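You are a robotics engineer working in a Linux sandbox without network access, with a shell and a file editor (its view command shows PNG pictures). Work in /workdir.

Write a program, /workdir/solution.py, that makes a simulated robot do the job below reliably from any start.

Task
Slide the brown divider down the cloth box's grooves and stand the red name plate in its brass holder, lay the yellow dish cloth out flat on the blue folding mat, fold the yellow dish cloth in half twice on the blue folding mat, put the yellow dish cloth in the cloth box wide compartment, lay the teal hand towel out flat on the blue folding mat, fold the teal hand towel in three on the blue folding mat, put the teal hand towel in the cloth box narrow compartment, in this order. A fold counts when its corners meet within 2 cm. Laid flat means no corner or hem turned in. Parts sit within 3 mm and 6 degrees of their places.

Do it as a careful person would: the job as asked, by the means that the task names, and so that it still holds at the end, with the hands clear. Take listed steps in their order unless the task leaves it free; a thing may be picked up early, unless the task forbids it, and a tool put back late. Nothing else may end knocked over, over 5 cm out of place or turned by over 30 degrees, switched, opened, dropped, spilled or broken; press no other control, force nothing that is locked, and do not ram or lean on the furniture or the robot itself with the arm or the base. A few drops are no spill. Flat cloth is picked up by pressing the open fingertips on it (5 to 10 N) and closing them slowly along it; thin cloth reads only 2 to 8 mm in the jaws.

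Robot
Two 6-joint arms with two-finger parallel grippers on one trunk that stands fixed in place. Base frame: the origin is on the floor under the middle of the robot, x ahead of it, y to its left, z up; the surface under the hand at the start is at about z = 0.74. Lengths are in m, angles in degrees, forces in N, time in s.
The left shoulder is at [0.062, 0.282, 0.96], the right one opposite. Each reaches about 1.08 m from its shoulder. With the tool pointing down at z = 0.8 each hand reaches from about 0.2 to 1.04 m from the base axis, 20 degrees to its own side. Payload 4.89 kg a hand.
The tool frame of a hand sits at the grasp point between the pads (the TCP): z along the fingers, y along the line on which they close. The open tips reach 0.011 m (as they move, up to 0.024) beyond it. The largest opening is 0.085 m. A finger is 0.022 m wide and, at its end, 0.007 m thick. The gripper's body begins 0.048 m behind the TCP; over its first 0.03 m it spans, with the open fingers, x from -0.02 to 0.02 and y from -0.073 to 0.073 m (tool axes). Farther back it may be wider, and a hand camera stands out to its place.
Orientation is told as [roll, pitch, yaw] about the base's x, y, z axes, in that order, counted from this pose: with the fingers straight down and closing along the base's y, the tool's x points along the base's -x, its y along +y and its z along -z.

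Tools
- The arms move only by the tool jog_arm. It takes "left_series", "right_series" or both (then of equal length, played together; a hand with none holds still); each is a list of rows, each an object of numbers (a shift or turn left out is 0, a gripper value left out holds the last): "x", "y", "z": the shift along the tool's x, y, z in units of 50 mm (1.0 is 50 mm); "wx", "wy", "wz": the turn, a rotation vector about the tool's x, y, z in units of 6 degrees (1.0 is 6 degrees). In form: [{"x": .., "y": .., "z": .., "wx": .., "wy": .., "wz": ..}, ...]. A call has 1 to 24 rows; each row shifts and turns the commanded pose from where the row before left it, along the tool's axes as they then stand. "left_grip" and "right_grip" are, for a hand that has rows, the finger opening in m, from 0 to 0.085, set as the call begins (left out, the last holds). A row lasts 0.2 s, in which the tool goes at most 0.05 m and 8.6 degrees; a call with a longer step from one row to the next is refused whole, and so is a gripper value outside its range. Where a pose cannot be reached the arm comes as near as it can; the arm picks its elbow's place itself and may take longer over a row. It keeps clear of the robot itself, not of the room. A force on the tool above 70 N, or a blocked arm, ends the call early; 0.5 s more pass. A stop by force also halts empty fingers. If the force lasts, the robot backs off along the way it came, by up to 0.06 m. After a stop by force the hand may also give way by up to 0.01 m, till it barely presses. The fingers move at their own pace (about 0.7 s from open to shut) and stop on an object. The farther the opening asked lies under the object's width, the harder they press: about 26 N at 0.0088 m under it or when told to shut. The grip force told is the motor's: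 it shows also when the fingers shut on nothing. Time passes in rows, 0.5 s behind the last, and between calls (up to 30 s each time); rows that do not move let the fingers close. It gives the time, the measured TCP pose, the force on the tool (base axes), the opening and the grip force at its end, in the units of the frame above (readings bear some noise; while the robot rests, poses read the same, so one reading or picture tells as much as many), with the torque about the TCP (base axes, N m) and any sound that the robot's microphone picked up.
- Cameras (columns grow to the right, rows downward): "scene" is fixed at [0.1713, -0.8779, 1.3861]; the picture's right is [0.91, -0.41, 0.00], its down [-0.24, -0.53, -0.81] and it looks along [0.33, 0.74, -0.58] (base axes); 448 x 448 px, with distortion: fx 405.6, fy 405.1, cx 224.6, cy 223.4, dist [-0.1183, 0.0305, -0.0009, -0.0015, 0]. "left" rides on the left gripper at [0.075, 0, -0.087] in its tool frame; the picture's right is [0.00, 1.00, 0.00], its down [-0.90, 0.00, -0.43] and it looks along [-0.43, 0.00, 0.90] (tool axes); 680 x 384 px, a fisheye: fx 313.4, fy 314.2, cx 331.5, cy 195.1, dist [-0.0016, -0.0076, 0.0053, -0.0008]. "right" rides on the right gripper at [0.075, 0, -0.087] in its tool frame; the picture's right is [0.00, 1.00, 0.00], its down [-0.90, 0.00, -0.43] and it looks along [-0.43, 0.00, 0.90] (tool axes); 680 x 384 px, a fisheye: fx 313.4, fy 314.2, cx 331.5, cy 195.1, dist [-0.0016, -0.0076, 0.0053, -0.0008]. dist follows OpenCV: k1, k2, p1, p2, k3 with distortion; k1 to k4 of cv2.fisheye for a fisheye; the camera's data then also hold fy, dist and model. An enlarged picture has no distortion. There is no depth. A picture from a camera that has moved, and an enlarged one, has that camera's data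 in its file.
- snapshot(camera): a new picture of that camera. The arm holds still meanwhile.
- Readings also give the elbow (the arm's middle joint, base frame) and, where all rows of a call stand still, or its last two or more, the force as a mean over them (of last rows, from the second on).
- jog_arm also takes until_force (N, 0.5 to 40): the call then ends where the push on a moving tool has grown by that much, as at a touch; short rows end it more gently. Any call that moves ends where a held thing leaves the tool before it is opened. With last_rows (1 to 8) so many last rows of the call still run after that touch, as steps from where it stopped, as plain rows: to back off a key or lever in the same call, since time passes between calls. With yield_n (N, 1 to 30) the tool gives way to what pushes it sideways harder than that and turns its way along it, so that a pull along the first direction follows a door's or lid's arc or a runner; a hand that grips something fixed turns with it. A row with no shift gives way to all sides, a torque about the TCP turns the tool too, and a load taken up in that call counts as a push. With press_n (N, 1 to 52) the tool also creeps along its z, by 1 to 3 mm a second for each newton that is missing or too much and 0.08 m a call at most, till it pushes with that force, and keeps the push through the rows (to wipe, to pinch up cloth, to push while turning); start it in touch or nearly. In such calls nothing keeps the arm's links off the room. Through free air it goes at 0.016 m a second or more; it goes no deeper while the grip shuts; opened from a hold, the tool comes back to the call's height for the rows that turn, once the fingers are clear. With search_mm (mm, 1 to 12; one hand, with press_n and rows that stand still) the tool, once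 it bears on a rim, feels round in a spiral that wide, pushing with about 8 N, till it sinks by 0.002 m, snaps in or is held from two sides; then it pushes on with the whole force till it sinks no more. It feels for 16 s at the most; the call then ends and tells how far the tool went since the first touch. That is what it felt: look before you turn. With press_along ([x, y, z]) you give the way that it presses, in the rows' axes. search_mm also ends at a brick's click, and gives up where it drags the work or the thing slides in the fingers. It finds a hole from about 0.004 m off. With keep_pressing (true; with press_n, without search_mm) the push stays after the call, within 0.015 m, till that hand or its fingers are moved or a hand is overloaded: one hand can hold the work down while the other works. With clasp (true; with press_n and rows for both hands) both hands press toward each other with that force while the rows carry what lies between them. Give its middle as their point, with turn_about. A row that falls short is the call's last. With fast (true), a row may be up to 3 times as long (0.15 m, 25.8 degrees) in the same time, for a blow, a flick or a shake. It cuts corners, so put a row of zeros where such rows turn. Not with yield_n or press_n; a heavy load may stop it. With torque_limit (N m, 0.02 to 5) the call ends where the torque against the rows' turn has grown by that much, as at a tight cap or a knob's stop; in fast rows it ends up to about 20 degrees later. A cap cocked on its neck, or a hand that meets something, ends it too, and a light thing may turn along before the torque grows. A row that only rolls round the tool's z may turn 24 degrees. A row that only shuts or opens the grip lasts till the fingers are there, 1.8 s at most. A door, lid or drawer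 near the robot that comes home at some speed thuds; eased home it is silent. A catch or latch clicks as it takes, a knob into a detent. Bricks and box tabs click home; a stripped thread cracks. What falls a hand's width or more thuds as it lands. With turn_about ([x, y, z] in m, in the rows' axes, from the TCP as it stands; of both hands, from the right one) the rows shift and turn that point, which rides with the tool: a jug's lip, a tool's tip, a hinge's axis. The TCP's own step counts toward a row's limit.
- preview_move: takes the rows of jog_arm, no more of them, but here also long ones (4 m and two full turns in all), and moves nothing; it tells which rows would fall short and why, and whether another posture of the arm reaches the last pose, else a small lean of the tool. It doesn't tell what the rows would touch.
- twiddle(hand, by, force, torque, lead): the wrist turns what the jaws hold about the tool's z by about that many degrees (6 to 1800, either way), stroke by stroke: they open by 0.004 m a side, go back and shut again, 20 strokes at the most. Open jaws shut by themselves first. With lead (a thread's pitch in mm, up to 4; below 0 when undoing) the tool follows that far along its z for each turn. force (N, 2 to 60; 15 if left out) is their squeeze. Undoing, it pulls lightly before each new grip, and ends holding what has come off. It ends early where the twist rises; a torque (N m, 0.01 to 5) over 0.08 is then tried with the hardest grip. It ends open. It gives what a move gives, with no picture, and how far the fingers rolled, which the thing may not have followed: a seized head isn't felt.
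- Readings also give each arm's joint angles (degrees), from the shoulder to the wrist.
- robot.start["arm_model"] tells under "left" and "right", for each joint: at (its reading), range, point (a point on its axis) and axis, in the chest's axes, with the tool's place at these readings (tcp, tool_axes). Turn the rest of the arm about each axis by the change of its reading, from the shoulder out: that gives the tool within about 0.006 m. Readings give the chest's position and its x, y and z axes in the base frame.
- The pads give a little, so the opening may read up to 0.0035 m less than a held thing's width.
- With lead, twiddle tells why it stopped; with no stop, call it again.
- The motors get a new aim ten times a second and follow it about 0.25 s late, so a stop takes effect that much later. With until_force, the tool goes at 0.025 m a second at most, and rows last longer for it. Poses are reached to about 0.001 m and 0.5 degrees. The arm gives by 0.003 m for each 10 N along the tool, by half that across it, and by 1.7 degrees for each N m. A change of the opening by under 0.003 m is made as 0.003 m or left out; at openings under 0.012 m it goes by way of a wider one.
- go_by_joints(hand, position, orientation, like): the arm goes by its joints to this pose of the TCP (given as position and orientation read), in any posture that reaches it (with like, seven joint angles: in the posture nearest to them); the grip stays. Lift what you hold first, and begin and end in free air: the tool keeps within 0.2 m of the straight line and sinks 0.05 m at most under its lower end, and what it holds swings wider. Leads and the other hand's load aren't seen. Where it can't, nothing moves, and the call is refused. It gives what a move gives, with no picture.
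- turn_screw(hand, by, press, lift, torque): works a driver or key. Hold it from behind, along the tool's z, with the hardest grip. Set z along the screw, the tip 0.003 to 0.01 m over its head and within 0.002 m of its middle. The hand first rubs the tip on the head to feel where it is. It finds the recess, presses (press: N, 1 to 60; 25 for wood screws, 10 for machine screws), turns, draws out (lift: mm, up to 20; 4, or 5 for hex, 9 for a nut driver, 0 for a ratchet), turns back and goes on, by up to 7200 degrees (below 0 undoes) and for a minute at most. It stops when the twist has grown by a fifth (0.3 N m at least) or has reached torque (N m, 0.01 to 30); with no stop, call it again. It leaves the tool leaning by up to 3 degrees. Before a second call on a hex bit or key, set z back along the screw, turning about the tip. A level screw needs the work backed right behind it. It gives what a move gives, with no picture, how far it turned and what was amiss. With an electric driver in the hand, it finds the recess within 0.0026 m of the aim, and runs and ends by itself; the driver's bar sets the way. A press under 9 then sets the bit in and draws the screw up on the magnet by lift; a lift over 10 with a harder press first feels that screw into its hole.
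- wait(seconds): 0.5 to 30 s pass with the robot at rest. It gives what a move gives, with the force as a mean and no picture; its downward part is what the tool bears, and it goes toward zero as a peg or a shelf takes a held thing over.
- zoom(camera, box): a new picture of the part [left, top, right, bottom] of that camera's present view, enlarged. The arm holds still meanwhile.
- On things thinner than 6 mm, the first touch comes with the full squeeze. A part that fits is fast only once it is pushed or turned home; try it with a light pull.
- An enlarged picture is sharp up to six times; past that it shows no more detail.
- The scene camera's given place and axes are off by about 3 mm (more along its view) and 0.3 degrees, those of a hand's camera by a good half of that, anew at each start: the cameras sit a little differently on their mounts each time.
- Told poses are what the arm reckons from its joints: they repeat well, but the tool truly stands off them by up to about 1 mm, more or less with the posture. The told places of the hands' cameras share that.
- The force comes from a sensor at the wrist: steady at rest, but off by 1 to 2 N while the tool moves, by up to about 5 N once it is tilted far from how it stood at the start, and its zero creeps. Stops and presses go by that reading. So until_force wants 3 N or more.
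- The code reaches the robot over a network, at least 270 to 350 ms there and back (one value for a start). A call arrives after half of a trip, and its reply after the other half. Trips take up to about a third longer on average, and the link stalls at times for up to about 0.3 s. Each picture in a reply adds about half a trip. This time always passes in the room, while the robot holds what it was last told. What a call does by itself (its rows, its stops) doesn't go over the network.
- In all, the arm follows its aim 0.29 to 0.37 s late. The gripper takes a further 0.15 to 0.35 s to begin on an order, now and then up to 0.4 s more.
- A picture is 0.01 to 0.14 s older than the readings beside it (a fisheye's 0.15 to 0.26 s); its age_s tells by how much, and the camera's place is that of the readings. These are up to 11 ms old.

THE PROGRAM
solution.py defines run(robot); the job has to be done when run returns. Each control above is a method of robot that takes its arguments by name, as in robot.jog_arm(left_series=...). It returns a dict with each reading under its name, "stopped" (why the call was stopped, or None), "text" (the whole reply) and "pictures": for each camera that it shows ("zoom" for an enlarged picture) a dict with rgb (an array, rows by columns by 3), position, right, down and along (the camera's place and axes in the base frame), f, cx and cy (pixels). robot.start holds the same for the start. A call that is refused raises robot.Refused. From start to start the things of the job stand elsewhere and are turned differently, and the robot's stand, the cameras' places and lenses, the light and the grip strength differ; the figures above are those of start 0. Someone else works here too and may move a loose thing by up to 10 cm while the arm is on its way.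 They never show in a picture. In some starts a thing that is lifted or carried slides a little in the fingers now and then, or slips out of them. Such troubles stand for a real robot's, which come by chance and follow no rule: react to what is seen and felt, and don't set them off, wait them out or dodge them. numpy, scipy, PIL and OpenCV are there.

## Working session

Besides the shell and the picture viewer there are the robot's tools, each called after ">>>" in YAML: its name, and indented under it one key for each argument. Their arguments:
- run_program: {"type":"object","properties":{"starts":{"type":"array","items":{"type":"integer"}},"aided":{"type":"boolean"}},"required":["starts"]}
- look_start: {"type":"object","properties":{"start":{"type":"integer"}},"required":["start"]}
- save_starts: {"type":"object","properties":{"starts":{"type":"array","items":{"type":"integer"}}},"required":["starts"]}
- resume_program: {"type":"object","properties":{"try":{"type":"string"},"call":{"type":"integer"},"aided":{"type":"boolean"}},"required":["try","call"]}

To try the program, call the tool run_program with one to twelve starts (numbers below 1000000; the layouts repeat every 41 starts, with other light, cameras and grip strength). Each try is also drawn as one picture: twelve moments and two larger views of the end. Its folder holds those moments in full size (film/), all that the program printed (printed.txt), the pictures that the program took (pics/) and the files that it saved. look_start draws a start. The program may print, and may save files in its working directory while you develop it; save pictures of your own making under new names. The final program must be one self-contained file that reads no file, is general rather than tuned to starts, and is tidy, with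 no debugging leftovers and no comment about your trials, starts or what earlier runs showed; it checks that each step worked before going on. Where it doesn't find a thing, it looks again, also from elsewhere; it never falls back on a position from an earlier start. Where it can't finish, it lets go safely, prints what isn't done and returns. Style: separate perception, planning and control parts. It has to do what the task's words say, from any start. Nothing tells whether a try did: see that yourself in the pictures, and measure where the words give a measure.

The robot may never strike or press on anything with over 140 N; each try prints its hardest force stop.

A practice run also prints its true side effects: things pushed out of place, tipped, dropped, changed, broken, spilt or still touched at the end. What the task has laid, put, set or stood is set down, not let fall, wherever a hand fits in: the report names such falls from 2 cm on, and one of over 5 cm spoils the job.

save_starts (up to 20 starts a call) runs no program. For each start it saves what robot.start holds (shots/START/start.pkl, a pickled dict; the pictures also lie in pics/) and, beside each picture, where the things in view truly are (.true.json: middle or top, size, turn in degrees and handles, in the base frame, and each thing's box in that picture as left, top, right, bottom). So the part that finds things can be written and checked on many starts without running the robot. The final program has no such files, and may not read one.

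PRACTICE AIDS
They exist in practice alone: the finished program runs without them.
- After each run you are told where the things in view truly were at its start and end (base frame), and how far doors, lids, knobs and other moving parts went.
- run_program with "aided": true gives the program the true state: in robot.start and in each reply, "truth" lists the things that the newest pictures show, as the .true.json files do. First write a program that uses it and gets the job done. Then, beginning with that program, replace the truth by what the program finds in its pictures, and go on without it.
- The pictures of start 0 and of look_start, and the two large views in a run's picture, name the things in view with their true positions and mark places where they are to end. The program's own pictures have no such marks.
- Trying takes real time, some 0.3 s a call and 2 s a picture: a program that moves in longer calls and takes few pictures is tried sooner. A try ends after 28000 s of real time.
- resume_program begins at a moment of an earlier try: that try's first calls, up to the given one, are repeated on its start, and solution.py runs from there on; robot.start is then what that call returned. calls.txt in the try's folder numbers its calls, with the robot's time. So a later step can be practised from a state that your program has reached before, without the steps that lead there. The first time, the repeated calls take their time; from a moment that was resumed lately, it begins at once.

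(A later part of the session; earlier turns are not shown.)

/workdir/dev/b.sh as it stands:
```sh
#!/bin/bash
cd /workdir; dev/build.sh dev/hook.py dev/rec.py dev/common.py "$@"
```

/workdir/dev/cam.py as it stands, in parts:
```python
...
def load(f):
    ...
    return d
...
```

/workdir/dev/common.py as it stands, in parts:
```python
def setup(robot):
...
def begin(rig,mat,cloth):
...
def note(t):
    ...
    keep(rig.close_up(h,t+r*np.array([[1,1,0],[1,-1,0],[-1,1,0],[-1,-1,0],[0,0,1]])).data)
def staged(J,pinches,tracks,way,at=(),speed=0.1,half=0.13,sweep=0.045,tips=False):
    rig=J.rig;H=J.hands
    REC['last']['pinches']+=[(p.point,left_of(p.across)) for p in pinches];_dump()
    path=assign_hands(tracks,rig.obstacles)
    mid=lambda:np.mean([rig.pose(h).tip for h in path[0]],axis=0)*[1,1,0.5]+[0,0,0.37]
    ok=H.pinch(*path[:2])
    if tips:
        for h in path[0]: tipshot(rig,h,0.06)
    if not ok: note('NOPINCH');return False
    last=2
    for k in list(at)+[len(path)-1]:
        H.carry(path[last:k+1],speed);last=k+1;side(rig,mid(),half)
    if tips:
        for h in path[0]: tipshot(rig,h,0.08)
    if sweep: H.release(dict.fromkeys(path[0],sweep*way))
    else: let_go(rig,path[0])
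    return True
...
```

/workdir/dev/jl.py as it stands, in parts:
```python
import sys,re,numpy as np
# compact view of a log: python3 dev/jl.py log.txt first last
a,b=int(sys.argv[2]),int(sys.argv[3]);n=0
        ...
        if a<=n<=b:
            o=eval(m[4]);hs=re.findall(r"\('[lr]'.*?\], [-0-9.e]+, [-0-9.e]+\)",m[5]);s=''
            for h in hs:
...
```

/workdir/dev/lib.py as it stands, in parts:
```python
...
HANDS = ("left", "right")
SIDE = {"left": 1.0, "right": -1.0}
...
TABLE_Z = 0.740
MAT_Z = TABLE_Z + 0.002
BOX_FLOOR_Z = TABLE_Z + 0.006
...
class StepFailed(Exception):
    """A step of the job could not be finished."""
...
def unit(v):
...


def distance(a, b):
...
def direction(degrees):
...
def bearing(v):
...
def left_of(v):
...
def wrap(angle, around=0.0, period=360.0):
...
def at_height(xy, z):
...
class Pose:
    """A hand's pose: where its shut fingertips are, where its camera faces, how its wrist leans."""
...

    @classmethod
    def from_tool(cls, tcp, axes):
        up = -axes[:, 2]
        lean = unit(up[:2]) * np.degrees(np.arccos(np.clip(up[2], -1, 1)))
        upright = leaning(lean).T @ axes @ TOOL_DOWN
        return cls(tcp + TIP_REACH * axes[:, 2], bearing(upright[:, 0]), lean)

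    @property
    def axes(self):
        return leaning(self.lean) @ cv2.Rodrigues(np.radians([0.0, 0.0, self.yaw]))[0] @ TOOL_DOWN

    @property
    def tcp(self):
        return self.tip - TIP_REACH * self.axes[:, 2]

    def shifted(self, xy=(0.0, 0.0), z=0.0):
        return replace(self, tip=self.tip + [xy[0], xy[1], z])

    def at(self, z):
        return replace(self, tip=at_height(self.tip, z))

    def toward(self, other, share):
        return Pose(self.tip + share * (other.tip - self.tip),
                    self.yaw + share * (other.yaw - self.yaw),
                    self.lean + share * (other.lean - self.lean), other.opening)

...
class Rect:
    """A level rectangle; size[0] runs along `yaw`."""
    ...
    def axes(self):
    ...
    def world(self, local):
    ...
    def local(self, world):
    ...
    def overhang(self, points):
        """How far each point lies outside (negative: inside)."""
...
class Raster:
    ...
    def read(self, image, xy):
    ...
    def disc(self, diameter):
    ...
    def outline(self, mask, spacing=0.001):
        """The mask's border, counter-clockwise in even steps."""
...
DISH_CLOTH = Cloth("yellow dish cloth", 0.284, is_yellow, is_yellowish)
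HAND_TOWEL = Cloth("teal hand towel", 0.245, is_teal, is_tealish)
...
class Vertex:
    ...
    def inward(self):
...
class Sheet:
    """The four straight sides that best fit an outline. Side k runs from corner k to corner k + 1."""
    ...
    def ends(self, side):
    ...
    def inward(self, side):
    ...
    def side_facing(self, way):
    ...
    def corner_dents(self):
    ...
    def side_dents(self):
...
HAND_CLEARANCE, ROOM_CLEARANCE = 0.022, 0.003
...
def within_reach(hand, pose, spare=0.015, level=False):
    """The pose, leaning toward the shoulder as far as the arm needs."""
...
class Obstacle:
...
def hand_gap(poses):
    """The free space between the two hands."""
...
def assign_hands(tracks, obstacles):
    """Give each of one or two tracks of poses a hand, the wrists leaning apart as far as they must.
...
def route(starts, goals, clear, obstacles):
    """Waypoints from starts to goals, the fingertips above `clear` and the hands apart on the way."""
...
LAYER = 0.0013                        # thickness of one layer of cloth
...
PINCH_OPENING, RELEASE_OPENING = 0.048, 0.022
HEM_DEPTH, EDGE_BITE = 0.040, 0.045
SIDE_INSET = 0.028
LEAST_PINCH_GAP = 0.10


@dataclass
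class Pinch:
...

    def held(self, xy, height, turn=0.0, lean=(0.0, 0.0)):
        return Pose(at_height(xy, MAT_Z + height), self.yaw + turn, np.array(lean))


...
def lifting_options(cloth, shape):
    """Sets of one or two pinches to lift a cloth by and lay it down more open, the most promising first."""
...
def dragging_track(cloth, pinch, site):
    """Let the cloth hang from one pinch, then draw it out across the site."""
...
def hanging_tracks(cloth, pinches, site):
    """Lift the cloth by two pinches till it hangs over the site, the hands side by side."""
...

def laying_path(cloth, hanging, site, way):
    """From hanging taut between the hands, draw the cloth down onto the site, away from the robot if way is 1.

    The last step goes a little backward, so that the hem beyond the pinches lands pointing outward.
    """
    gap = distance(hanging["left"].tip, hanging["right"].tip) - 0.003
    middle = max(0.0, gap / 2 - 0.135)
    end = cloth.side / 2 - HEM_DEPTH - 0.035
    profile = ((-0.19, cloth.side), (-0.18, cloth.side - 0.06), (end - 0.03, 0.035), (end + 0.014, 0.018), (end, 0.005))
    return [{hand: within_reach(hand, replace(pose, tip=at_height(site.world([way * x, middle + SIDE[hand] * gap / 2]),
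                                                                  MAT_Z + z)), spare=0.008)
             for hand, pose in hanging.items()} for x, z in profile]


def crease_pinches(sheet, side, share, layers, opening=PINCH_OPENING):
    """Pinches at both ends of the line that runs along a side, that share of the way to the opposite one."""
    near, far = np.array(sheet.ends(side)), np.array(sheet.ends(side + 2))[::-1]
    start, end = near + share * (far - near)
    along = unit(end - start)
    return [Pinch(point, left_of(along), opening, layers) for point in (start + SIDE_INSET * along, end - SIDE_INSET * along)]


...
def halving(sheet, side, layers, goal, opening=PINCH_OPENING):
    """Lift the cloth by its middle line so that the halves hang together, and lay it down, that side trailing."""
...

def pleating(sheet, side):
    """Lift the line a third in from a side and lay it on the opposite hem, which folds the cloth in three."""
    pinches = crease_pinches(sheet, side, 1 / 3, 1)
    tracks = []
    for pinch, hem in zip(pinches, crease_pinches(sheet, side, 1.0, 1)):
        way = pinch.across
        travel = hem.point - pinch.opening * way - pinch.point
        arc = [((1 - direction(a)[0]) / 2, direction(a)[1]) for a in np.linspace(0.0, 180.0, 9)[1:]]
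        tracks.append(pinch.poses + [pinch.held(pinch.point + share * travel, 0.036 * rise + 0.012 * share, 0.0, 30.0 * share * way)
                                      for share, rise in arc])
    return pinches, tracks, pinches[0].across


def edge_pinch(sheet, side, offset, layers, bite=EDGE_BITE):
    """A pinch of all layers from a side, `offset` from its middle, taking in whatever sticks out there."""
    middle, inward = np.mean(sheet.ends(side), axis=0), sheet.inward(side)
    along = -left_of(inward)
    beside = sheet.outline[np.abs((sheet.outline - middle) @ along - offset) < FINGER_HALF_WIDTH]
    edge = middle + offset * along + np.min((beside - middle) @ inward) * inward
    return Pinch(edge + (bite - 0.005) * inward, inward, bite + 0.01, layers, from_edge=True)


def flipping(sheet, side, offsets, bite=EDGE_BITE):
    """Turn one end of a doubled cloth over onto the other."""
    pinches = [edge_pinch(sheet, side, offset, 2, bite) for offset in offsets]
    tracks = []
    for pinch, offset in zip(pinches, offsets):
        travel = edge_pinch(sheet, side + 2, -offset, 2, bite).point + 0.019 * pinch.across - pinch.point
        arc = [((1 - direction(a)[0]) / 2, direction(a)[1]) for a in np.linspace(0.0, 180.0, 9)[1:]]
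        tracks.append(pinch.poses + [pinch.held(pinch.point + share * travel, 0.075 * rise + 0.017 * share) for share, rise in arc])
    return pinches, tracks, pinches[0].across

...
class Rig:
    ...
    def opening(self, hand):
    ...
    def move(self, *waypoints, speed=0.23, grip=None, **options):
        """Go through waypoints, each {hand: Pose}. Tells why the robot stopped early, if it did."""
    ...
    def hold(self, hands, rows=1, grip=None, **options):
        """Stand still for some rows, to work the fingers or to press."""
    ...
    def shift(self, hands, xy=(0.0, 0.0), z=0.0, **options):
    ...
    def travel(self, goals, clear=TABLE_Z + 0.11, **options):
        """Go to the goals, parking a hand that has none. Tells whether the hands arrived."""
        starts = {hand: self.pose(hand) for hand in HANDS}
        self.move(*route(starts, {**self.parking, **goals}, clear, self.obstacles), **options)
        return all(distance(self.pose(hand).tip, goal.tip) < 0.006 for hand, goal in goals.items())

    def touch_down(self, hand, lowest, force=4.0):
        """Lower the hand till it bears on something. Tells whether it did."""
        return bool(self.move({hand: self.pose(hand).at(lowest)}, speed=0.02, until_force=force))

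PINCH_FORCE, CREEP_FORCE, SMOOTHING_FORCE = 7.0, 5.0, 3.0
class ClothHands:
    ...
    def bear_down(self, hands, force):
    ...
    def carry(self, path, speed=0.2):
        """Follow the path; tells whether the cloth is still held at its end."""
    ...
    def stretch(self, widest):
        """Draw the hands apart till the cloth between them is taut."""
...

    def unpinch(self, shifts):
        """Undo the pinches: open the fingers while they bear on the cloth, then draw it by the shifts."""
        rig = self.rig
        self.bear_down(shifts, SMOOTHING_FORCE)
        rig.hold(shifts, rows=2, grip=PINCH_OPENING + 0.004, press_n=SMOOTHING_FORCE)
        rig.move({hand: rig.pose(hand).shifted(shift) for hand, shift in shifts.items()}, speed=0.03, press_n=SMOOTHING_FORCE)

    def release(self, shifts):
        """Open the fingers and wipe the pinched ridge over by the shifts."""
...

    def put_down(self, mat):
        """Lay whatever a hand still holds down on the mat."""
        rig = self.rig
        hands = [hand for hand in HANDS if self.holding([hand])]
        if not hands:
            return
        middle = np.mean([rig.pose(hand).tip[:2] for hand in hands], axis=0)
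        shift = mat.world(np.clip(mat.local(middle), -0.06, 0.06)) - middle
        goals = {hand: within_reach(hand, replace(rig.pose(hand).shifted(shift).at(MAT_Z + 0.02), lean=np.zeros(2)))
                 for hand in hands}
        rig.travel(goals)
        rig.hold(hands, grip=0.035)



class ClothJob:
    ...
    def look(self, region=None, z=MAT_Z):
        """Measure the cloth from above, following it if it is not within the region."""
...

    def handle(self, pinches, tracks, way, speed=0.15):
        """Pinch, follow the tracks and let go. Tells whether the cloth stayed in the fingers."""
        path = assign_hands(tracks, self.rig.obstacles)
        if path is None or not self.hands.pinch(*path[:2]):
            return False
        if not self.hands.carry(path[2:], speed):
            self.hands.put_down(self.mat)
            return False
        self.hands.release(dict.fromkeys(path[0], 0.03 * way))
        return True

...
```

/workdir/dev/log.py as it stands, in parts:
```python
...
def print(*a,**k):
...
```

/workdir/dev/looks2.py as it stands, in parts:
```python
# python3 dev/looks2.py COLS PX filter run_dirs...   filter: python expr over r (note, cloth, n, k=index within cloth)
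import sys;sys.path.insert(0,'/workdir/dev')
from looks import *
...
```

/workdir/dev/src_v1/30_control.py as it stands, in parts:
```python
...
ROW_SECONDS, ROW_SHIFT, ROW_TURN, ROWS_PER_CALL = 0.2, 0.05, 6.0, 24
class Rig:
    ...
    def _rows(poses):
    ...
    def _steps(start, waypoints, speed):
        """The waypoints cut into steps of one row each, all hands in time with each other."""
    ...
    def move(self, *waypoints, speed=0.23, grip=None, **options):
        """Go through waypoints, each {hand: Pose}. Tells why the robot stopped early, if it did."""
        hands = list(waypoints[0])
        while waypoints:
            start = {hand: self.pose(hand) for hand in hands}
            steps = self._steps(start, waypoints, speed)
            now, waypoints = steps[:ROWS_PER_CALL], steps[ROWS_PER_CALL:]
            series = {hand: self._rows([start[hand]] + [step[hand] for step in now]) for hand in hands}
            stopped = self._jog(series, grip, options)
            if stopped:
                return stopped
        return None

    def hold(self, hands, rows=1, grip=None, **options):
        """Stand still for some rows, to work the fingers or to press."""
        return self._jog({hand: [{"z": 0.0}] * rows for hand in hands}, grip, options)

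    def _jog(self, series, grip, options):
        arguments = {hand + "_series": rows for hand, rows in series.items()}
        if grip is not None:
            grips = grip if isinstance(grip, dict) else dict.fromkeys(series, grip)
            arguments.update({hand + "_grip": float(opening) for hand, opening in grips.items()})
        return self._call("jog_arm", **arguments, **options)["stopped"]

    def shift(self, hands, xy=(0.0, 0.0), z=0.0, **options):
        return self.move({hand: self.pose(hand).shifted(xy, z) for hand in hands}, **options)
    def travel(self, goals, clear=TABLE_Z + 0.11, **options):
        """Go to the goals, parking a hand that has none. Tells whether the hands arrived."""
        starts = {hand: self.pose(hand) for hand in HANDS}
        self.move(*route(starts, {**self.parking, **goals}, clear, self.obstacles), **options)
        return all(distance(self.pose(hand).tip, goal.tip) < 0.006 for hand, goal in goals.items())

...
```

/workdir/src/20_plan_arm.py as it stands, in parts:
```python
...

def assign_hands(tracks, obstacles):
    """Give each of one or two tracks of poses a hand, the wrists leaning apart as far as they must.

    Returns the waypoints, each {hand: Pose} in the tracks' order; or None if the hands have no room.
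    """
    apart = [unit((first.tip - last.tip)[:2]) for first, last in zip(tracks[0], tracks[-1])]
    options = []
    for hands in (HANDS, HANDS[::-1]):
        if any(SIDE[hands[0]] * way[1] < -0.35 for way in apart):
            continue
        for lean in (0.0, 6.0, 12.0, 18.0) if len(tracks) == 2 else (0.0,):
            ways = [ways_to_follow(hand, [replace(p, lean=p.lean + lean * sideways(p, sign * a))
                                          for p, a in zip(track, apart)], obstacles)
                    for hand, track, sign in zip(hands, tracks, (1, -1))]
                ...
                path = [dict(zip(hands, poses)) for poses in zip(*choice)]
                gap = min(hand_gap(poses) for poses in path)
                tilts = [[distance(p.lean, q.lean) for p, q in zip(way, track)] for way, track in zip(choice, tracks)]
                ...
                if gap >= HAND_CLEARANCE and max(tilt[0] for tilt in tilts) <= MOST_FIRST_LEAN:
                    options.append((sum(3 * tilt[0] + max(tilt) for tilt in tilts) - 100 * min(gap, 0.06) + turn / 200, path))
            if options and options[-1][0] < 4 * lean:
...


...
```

View /tmp/m.png

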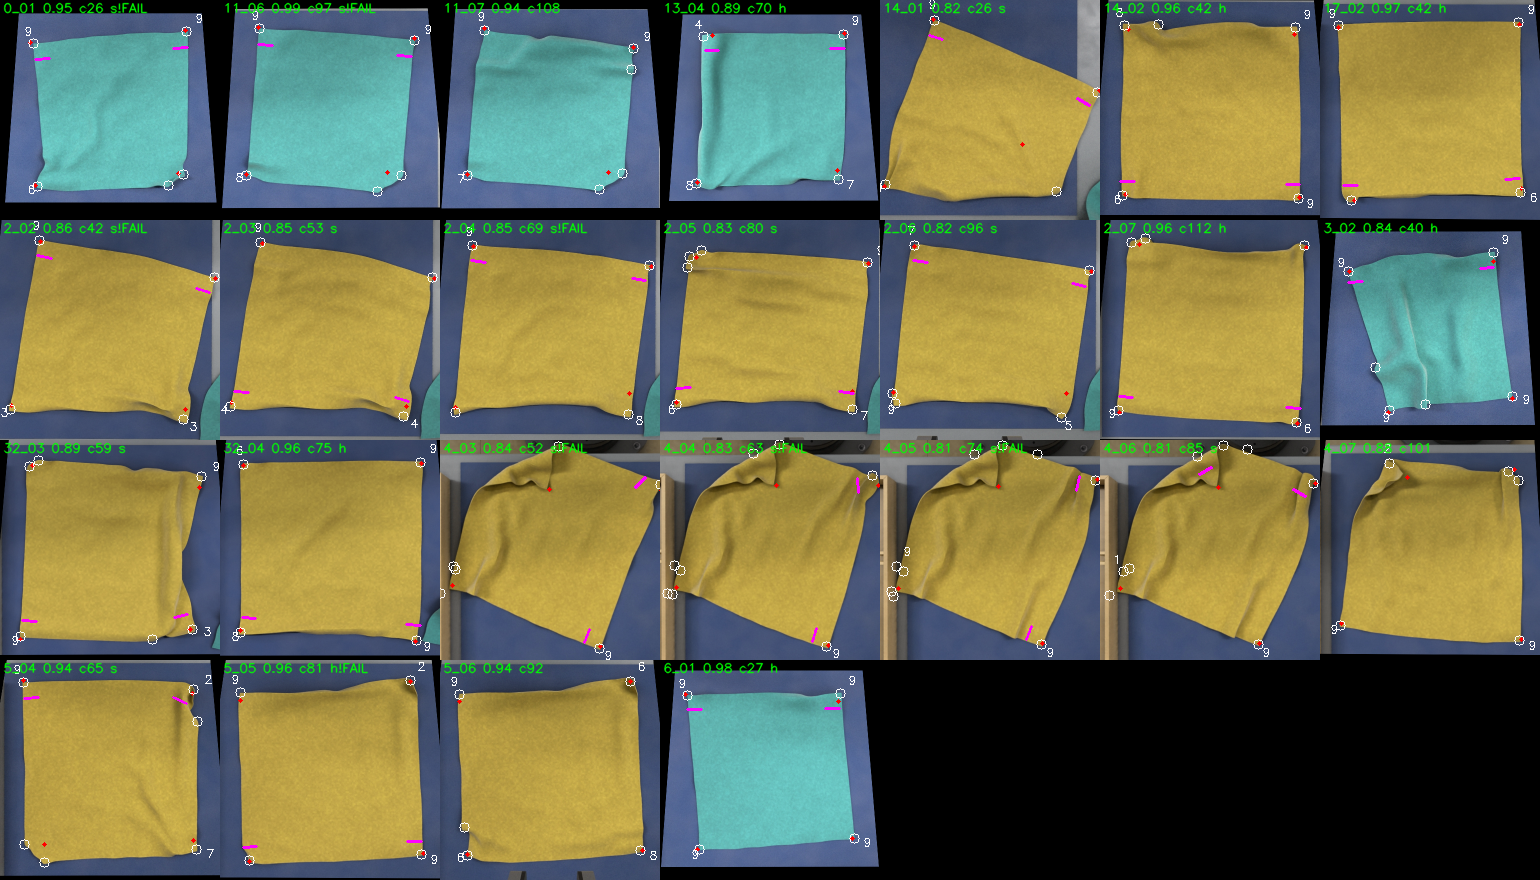

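```bash
cd /workdir && python3 - <<'P'
s=open('src/26_plan_cloth.py').read()
# poses with outward lean for edge pinches
a=s.index("    @property\n    def poses(self):");b=s.index("    def held(")
s=s[:a]+'''    @property
    def poses(self):
        """The hand with open fingers and with shut ones."""
        shut = self.held(self.point, self.layers * LAYER)
        if not self.from_edge:
            return [replace(shut, opening=self.opening), shut]
        lean = -0.85 * self.layers * self.across      # so that the outer fingertip reaches the mat
        opened = replace(shut.shifted((0.005 - self.opening / 2) * self.across), opening=self.opening, lean=lean)
        return [opened, replace(shut, lean=lean - 2.2 * self.across)]

'''+s[b:]
a=s.index("def laying_path(");b=s.index("def crease_pinches(")
s=s[:a]+'''def laying_path(cloth, hanging, site, way, over_edge):
    """From hanging taut between the hands, draw the cloth down onto the site, away from the robot if way is 1.

    The hem beyond the pinches must not tuck under: it either ends over the table's edge or lands in a backward step.
    """
    gap = distance(hanging["left"].tip, hanging["right"].tip) - 0.003
    middle = max(0.0, gap / 2 - 0.135)
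    if over_edge:
        end = MAT_TO_TABLE_EDGE + 0.012
        profile = [(end - 0.065, 0.055), (end, 0.035), (end, 0.012)]
    else:
        end = cloth.side / 2 - 0.02
        profile = [(end - 0.065, 0.055), (end, 0.032), (end - 0.035, 0.008)]
    profile = [(end - cloth.side - 0.02, cloth.side), (end - cloth.side - 0.01, cloth.side - 0.06)] + profile
    return [{hand: within_reach(hand, replace(pose, tip=at_height(site.world([way * x, middle + SIDE[hand] * gap / 2]),
                                                                  MAT_Z + z)), spare=0.008)
             for hand, pose in hanging.items()} for x, z in profile]


def stroke_track(start, end, z):
    """Shut fingertips go from start to end at one height, their broad side ahead."""
    yaw = bearing(end - start) + 90.0
    return [Pose(at_height(point, z), yaw) for point in (start, end)]


def squaring_tracks(shape, corners, goals):
    """Strokes that draw two corners of the cloth to their goals."""
    inner = shape.raster.xy[cv2.erode(np.uint8(shape.mask), shape.raster.disc(0.03)) > 0]
    yaw = bearing(goals[0] - goals[1])
    tracks = []
    for corner, goal in zip(corners, goals):
        start = inner[np.linalg.norm(inner - corner, axis=1).argmin()]
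        tracks.append([replace(pose, yaw=yaw) for pose in stroke_track(start, start + goal - corner, MAT_Z + LAYER)])
    return tracks


'''+s[b:]
a=s.index("def pleating(");b=s.index("def edge_pinch(")
s=s[:a]+'''def arc_track(pinch, goal, rise, last_height, last_lean=0.0):
    """Pinch, then go to the goal in an arc."""
    travel = goal - pinch.point
    arc = [((1 - direction(angle)[0]) / 2, direction(angle)[1]) for angle in np.linspace(0.0, 180.0, 9)[1:]]
    return pinch.poses + [pinch.held(pinch.point + share * travel, rise * lift + last_height * share,
                                     lean=last_lean * share * unit(travel)) for share, lift in arc]


def pleating(sheet, side, lean=15.0):
    """Lift the line a third in from a side and lay it on the opposite hem, which folds the cloth in three."""
    pinches = crease_pinches(sheet, side, 1 / 3, 1)
    hems = crease_pinches(sheet, side, 1.0, 1)
    tracks = [arc_track(pinch, hem.point - pinch.opening * pinch.across, 0.04, 0.012, lean) for pinch, hem in zip(pinches, hems)]
    return pinches, tracks, pinches[0].across


'''+s[b:]
a=s.index("def flipping(")
s=s[:a]+'''def flipping(sheet, side):
    """Turn one end of a doubled cloth over onto the other."""
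    offsets = (sheet.lengths[side] / 2 - 0.024) * np.array([-1.0, 1.0])
    pinches = [edge_pinch(sheet, side, offset, 2) for offset in offsets]
    goals = [edge_pinch(sheet, side + 2, -offset, 2, EDGE_BITE - 0.008).point for offset in offsets]
    return pinches, [arc_track(pinch, goal, 0.075, 0.017) for pinch, goal in zip(pinches, goals)], pinches[0].across


def stowing(sheet, side, layers, compartment):
    """Take a folded cloth by one side, turn that side to the box and draw the cloth in over the wall."""
    pinch = edge_pinch(sheet, side, 0.0, layers)
    tail = (sheet.lengths[side - 1] + sheet.lengths[(side + 1) % 4]) / 2 - EDGE_BITE
    turn = wrap(compartment.yaw + 90.0 - bearing(pinch.across))
    pivot = pinch.point + tail / 2 * pinch.across
    wall = compartment.size[1] / 2
    lined_up = compartment.world([0.0, max(compartment.local(pivot)[1], wall + 0.06 + tail / 2)])
    track = pinch.poses
    for share in np.linspace(0.0, 1.0, 5):
        xy = pivot + share * (lined_up - pivot) - tail / 2 * direction(bearing(pinch.across) + share * turn)
        track.append(pinch.held(xy, 0.03 + 0.02 * share, share * turn))
    end = max(EDGE_BITE / 2 - tail / 2 - 0.03, EDGE_BITE + 0.002 - wall)
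    places = ((wall + 0.03, 0.065), (wall - 0.03, 0.06), (end + 0.03, 0.035), (end, 0.026), (end + 0.012, 0.012))
    return [pinch], [track + [pinch.held(compartment.world([0.0, y]), z, turn) for y, z in places]], -compartment.axes[1]
'''
s=s.replace("LEAST_PINCH_GAP = 0.10\n","LEAST_PINCH_GAP = 0.10\nMAT_TO_TABLE_EDGE = 0.19\n")
open('src/26_plan_cloth.py','w').write(s)

s=open('src/32_cloth_hands.py').read()
a=s.index("    def unpinch(");b=s.index("    def put_down(")
s=s[:a]+'''    def release(self, hands, sweep=None):
        """Open the fingers; then either push the pinched ridge over by `sweep` or leave it as it falls."""
        rig = self.rig
        if sweep is None:
            rig.hold(hands, grip=PINCH_OPENING)
        else:
            rig.hold(hands, grip={hand: rig.opening(hand) + RELEASE_OPENING for hand in hands})
            rig.shift(hands, sweep, 0.006, speed=0.08)

    def drag(self, starts, ends):
        """Draw the cloth along under the shut fingertips."""
        rig = self.rig
        if rig.travel({hand: pose.shifted(z=0.004) for hand, pose in starts.items()}, grip=0.0):
            self.bear_down(starts, SMOOTHING_FORCE)
            rig.move({hand: pose.at(rig.pose(hand).tip[2]) for hand, pose in ends.items()}, speed=0.05, press_n=SMOOTHING_FORCE)

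    def iron(self, starts, ends):
        """Push over what stands up between the starts and the ends, and press it flat there."""
        rig = self.rig
        if rig.travel(starts, grip=0.0):
            rig.move(ends, speed=0.05)
            self.bear_down(ends, CREEP_FORCE)

'''+s[b:]
open('src/32_cloth_hands.py','w').write(s)

s=open('src/30_control.py').read()
s=s.replace('''        starts = {hand: self.pose(hand) for hand in HANDS}
        self.move(*route(starts, {**self.parking, **goals}, clear, self.obstacles), **options)
''','''        starts = {hand: self.pose(hand) for hand in HANDS}
        if hand_gap(goals) < 0.5 * HAND_CLEARANCE:
            return False
        waypoints = route(starts, {**self.parking, **goals}, clear, self.obstacles)
        if "grip" in options and any(pose.tip[2] < TABLE_Z + 0.05 for pose in starts.values()):
            self.move(waypoints.pop(0))
        self.move(*waypoints, **options)
''')
open('src/30_control.py','w').write(s)

s=open('src/42_job_cloth.py').read()
a=s.index("    def handle(")
s=s[:a]+'''    def handle(self, pinches, tracks, sweep, speed=0.15):
        """Pinch, follow the tracks and let go. Tells whether the cloth stayed in the fingers."""
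        path = assign_hands(tracks, self.rig.obstacles)
        if path is None or not self.hands.pinch(*path[:2]):
            return False
        if not self.hands.carry(path[2:], speed):
            self.hands.put_down(self.mat)
            return False
        self.hands.release(list(path[0]), sweep)
        return True

    def stroke(self, action, tracks):
        """Drag or iron along one or two tracks, at once if the hands have room."""
        path = assign_hands(tracks, self.rig.obstacles)
        if path:
            action(*path)
        elif len(tracks) > 1:
            for track in tracks:
                self.stroke(action, [track])

    def spread(self, pinches, path):
        hands = self.hands
        if not hands.pinch(*path[:2]):
            return False
        ahead = left_of(unit(path[0]["left"].tip - path[0]["right"].tip))
        over_edge = self.over_edge and self.shape.area > 0.66 * self.cloth.side ** 2 and np.ptp(self.shape.outline @ ahead) > 0.8 * self.cloth.side
        way = 1.0 if sum(pinch.across for pinch in pinches) @ ahead > 0 and not over_edge else -1.0
        if hands.carry(path[2:]) and hands.stretch(1.41 * self.cloth.side):
            laying = laying_path(self.cloth, {hand: self.rig.pose(hand) for hand in HANDS}, self.site, way, over_edge)
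            if hands.carry(laying[:1]) and hands.carry(laying[1:-1], 0.17) and hands.carry(laying[-1:], 0.06):
                hands.release(HANDS)
                self.trailing = -way * self.site.axes[0]
                self.hanging_over = over_edge
                return True
        hands.put_down(self.mat)
        return False

    def lift_and_lay(self, tried):
        """Lift the cloth by the most promising pinches not yet tried, and lay it down again."""
        for pinches in lifting_options(self.cloth, self.shape):
            if any(len(old) == len(pinches) and all(min(distance(p.point, q.point) for q in old) < 0.015 for p in pinches)
                   for old in tried):
                continue
            single = len(pinches) == 1
            tracks = ([dragging_track(self.cloth, pinches[0], self.site)] if single
                      else hanging_tracks(self.cloth, pinches, self.site))
            path = assign_hands(tracks, self.rig.obstacles)
            if path:
                done = self.handle(pinches, tracks, None, 0.22) if single else self.spread(pinches, path)
                return [] if done else tried + [pinches]
        raise StepFailed(f"the {self.cloth.name} offers no edge to take it by")

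    def lies_flat(self):
        sheet = Sheet(self.shape.outline)
        return (self.shape.area > 0.96 * self.cloth.side ** 2 and sheet.corner_dents.max() < 0.008
                and sheet.side_dents.max() < 0.007 and self.mat.overhang(sheet.outline).max() < 0.0)

    def draw_onto_site(self, way):
        """Draw the side of the cloth that faces that way to where it belongs."""
        sheet = Sheet(self.shape.outline)
        goals = [self.site.centre + self.cloth.side / 2 * (way + sign * left_of(way)) for sign in (-1, 1)]
        self.stroke(self.hands.drag, squaring_tracks(self.shape, sheet.ends(sheet.side_facing(way)), goals))

    def draw_out(self, way):
        """Draw the side of the cloth that faces that way out to the cloth's full size."""
        sheet = Sheet(self.shape.outline)
        side = sheet.side_facing(way)
        goals = [corner + (self.cloth.side + 0.004) * sheet.inward(side + 2) for corner in sheet.ends(side + 2)[::-1]]
        corners = [sheet.outline[np.linalg.norm(sheet.outline - goal, axis=1).argmin()] for goal in goals]
        self.stroke(self.hands.drag, squaring_tracks(self.shape, corners, goals))

    def flatten(self):
        tried = []
        for _ in range(6):
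            if self.lies_flat():
                return
            self.trailing, self.hanging_over = None, False
            tried = self.lift_and_lay(tried)
            self.look()
            if self.trailing is not None and (self.hanging_over or self.shape.area > 0.72 * self.cloth.side ** 2 and Sheet(self.shape.outline).corner_dents.max() < 0.04):
                note("back")
                self.draw_onto_site(self.trailing)
                self.look()
                if self.shape.area > 0.85 * self.cloth.side ** 2:
                    note("out")
                    self.draw_out(-self.trailing)
                    self.look()
        if not self.lies_flat():
            raise StepFailed(f"the {self.cloth.name} does not lie flat")
'''
open('src/42_job_cloth.py','w').write(s)
s=open('dev/common.py').read()
s=s[:s.index("def staged")]
open('dev/common.py','w').write(s)
s=open('dev/jl.py').read()
s=s.replace(r"[-0-9.e]+, [-0-9.e]+\)",r"[-0-9.e]+, [-0-9.e]+, [-0-9.e]+\)")
open('dev/jl.py','w').write(s)
P
cat > dev/t16.py <<'P'
@guarded
def run(robot):
    rig,mat,box=setup(robot)
    key=KEYS.get(round(robot.start['left_position'][0]*1e4),0)
    cloth=DISH_CLOTH if key%2==0 else HAND_TOWEL
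    J=begin(rig,mat,cloth);J.over_edge=(key//2)%2==0;H=J.hands
    note('EDGE' if J.over_edge else 'STEP')
    try: J.flatten()
    except StepFailed as e: print('FAILED',e)
    if J.shape.area<0.9*cloth.side**2: return
    near=lambda: J.look(Rect(J.site.centre,np.array([.3,.3]),0.0).corners(0.02))
    if cloth is DISH_CLOTH:
        sheet=Sheet(J.shape.outline);note('fold1')
        p,t,w=halving(sheet,sheet.side_facing([0,1]),1,J.site);J.handle(p,t,0.03*w);near()
        sheet=Sheet(J.shape.outline);note('fold2')
        p,t,w=flipping(sheet,sheet.side_facing([-1,0]));J.handle(p,t,0.045*w,0.1);near();note('iron')
        J.stroke(H.iron,[stroke_track(tr[-1].tip[:2]-0.012*w,tr[-1].tip[:2]+0.024*w,MAT_Z+0.009) for tr in t]);near()
        comp=Rect(box.world([0.06,0]),np.array([.179,.284]),0.0)
        sheet=Sheet(J.shape.outline);note('stow')
        p,t,w=stowing(sheet,sheet.side_facing([-1,0]),4,comp)
    else:
        sheet=Sheet(J.shape.outline);note('pleat')
        p,t,w=pleating(sheet,sheet.side_facing([1,0]));J.handle(p,t,0.035*w,0.1);near();note('iron')
        J.stroke(H.iron,[stroke_track(tr[-1].tip[:2]-0.02*w,tr[-1].tip[:2]+0.012*w,MAT_Z+0.009) for tr in t]);near()
        comp=Rect(box.world([-0.0935,0]),np.array([.113,.284]),0.0)
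        sheet=Sheet(J.shape.outline);note('stow')
        p,t,w=stowing(sheet,sheet.side_facing([0,-1]),3,comp)
    J.handle(p,t,None,0.1)
    J.look(comp.corners(0.02),BOX_FLOOR_Z);note('dab')
    e=t[0][-1].tip[:2]+0.008*w
    J.stroke(H.iron,[stroke_track(e-0.001*w,e,BOX_FLOOR_Z+0.008)])
    J.look(comp.corners(0.02),BOX_FLOOR_Z)
P
cat > dev/keys.py <<'P'
import sys,pickle
st=[int(a) for a in sys.argv[1:]]
open('/workdir/dev/_keys.py','w').write('KEYS=%r\n'%{round(pickle.load(open(f'/workdir/shots/{s}/start.pkl','rb'))['left_position'][0]*1e4):k for k,s in enumerate(st)})
P
python3 dev/keys.py 0 1 7 3 2 5 9 8 10 12 15 16; cat dev/_keys.py; dev/b.sh dev/_keys.py dev/t16.py
python3 - <<'P'
import sys;sys.path.insert(0,'/workdir/dev')
from lib import *
def sheet(c,s):
    r=Rect(np.array(c),np.array(s),0.0).corners()
    return Sheet(np.concatenate([np.linspace(r[k],r[(k+1)%4],200) for k in range(4)]))
for m in ([.67,-.13],[.67,.07],[.52,.07],[.52,-.13]):
    mat=Rect(np.array(m),np.array([.35,.37]),0.0);site=replace(mat,centre=mat.world([0,-.018]))
    box=Rect(mat.world([0.0075,-0.35]),np.array([.312,.296]),0.0)
    obs=[Obstacle(Rect(box.world(c),np.array(z),0.0),t) for c,z,t in (((0,.145),(.312,.006),.776),((0,-.145),(.312,.006),.776),((.153,0),(.006,.296),.776),((-.153,0),(.006,.296),.776),((-.0335,0),(.006,.28),.791),((.1635,0),(.006,.06),.816))]
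    out=[]
    s=sheet(site.centre,[.284,.284]);out.append(halving(s,s.side_facing([0,1]),1,site))
    s=sheet(site.centre,[.284,.142]);out.append(flipping(s,s.side_facing([-1,0])))
    s=sheet(site.centre+[.071,0],[.142,.142]);out.append(stowing(s,s.side_facing([-1,0]),4,Rect(box.world([0.06,0]),np.array([.179,.284]),0.0)))
    s=sheet(site.centre,[.245,.245]);out.append(pleating(s,s.side_facing([1,0])))
    s=sheet(site.centre-[.082,0],[.082,.245]);out.append(stowing(s,s.side_facing([0,-1]),3,Rect(box.world([-0.0935,0]),np.array([.113,.284]),0.0)))
    print(m,[(lambda p:p and [(h[0],round(q.yaw),round(p[-1][h].yaw),p[-1][h].lean.round().tolist()) for h,q in p[0].items()])(assign_hands(t,obs)) for _,t,_ in out])
print([(p.tip.round(3).tolist(),round(p.yaw)) for p in out[2][1][0]]);print([(p.tip.round(3).tolist(),round(p.yaw)) for p in out[4][1][0]])
P
```

```text
KEYS={5776: 0, 5510: 1, 5928: 2, 5314: 3, 7025: 4, 5273: 5, 5806: 6, 5869: 7, 5843: 8, 5282: 9, 5936: 10, 5162: 11}
built
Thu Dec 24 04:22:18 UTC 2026
[0.67, -0.13] [[('r', 0, 0, [0.0, -30.0]), ('l', 0, 0, [0.0, -30.0])], [('l', -90, -90, [0.0, 6.0]), ('r', 90, 90, [-0.0, -6.0])], [('r', -90, 0, [0.0, 0.0])], [('r', 90, 90, [-15.0, 0.0]), ('l', -90, -90, [-15.0, 0.0])], [('r', 0, 0, [0.0, 0.0])]]
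[0.67, 0.07] [[('l', 0, 0, [0.0, -30.0]), ('r', 0, 0, [0.0, -30.0])], [('l', -90, -90, [0.0, 6.0]), ('r', 90, 90, [-0.0, -6.0])], [('r', -90, 0, [0.0, 0.0])], [('r', 90, 90, [-15.0, 0.0]), ('l', -90, -90, [-15.0, 0.0])], [('r', 0, 0, [0.0, 0.0])]]
[0.52, 0.07] [[('r', 0, 0, [0.0, -30.0]), ('l', 0, 0, [0.0, -30.0])], [('l', -90, -90, [0.0, 6.0]), ('r', 90, 90, [-0.0, -6.0])], [('r', -90, 0, [0.0, 0.0])], [('r', 90, 90, [-15.0, 0.0]), ('l', -90, -90, [-15.0, 0.0])], [('l', 0, 0, [0.0, 0.0])]]
[0.52, -0.13] [[('r', 0, 0, [0.0, -30.0]), ('l', 0, 0, [0.0, -30.0])], [('l', -90, -90, [0.0, 6.0]), ('r', 90, 90, [-0.0, -6.0])], [('r', -90, 0, [0.0, 0.0])], [('r', 90, 90, [-15.0, 0.0]), ('l', -90, -90, [-15.0, 0.0])], [('r', 0, 0, [0.0, 0.0])]]
[([0.538, -0.148, 0.747], 90), ([0.56, -0.148, 0.747], 90), ([0.56, -0.148, 0.772], 90), ([0.558, -0.167, 0.777], 112), ([0.564, -0.182, 0.782], 135), ([0.574, -0.193, 0.787], 158), ([0.587, -0.197, 0.792], 180), ([0.587, -0.308, 0.807], 180), ([0.587, -0.368, 0.802], 180), ([0.587, -0.506, 0.777], 180), ([0.587, -0.536, 0.768], 180), ([0.587, -0.524, 0.754], 180)]
[([0.438, -0.253, 0.746], 180), ([0.438, -0.23, 0.746], 180), ([0.438, -0.23, 0.772], 180), ([0.437, -0.23, 0.777], 180), ([0.436, -0.23, 0.782], 180), ([0.435, -0.23, 0.787], 180), ([0.434, -0.23, 0.792], 180), ([0.434, -0.308, 0.807], 180), ([0.434, -0.368, 0.802], 180), ([0.434, -0.545, 0.777], 180), ([0.434, -0.575, 0.768], 180), ([0.434, -0.563, 0.754], 180)]
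```

```bash
cd /workdir && python3 - <<'P'
s=open('src/20_plan_arm.py').read()
s=s.replace("def assign_hands(tracks, obstacles):","def assign_hands(tracks, parking, obstacles):")
s=s.replace("gap = min(hand_gap(poses) for poses in path)","gap = min(hand_gap({**parking, **poses}) for poses in path)")
s=s.replace("- 100 * min(gap, 0.06) + turn / 200","- 100 * min(gap, 0.06) - gap + turn / 200")
open('src/20_plan_arm.py','w').write(s)
s=open('src/42_job_cloth.py').read()
s=s.replace("assign_hands(tracks, self.rig.obstacles)","assign_hands(tracks, self.rig.parking, self.rig.obstacles)")
open('src/42_job_cloth.py','w').write(s)
s=open('src/30_control.py').read()
a=s.index("        hands = list(waypoints[0])\n");b=s.index("    def hold(")
s=s[:a]+'''        hands = list(waypoints[0])
        setbacks = 0
        while waypoints:
            start = {hand: self.pose(hand) for hand in hands}
            steps = self._steps(start, waypoints, speed)
            now = steps[:ROWS_PER_CALL]
            series = {hand: self._rows([start[hand]] + [step[hand] for step in now]) for hand in hands}
            stopped = self._jog(series, grip, options)
            if stopped:
                return stopped
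            done = len(now)
            if not options and self.miss(now[-1]) > 0.012:
                setbacks += 1
                if setbacks > 2:
                    return "the arm fell short"
                done = min(range(done), key=lambda k: self.miss(now[k]))
            waypoints = steps[done:]
        return None

    def miss(self, goals):
        return max((distance(self.pose(hand).tip, goal.tip) for hand, goal in goals.items()), default=0.0)

'''+s[b:]
s=s.replace("        return all(distance(self.pose(hand).tip, goal.tip) < 0.006 for hand, goal in goals.items())","        return self.miss(goals) < 0.006")
open('src/30_control.py','w').write(s)
P
dev/b.sh dev/_keys.py dev/t16.py; python3 -m pyflakes solution.py 2>&1 | head
```

```text
built
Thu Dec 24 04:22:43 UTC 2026
python3.13: No module named pyflakes
```

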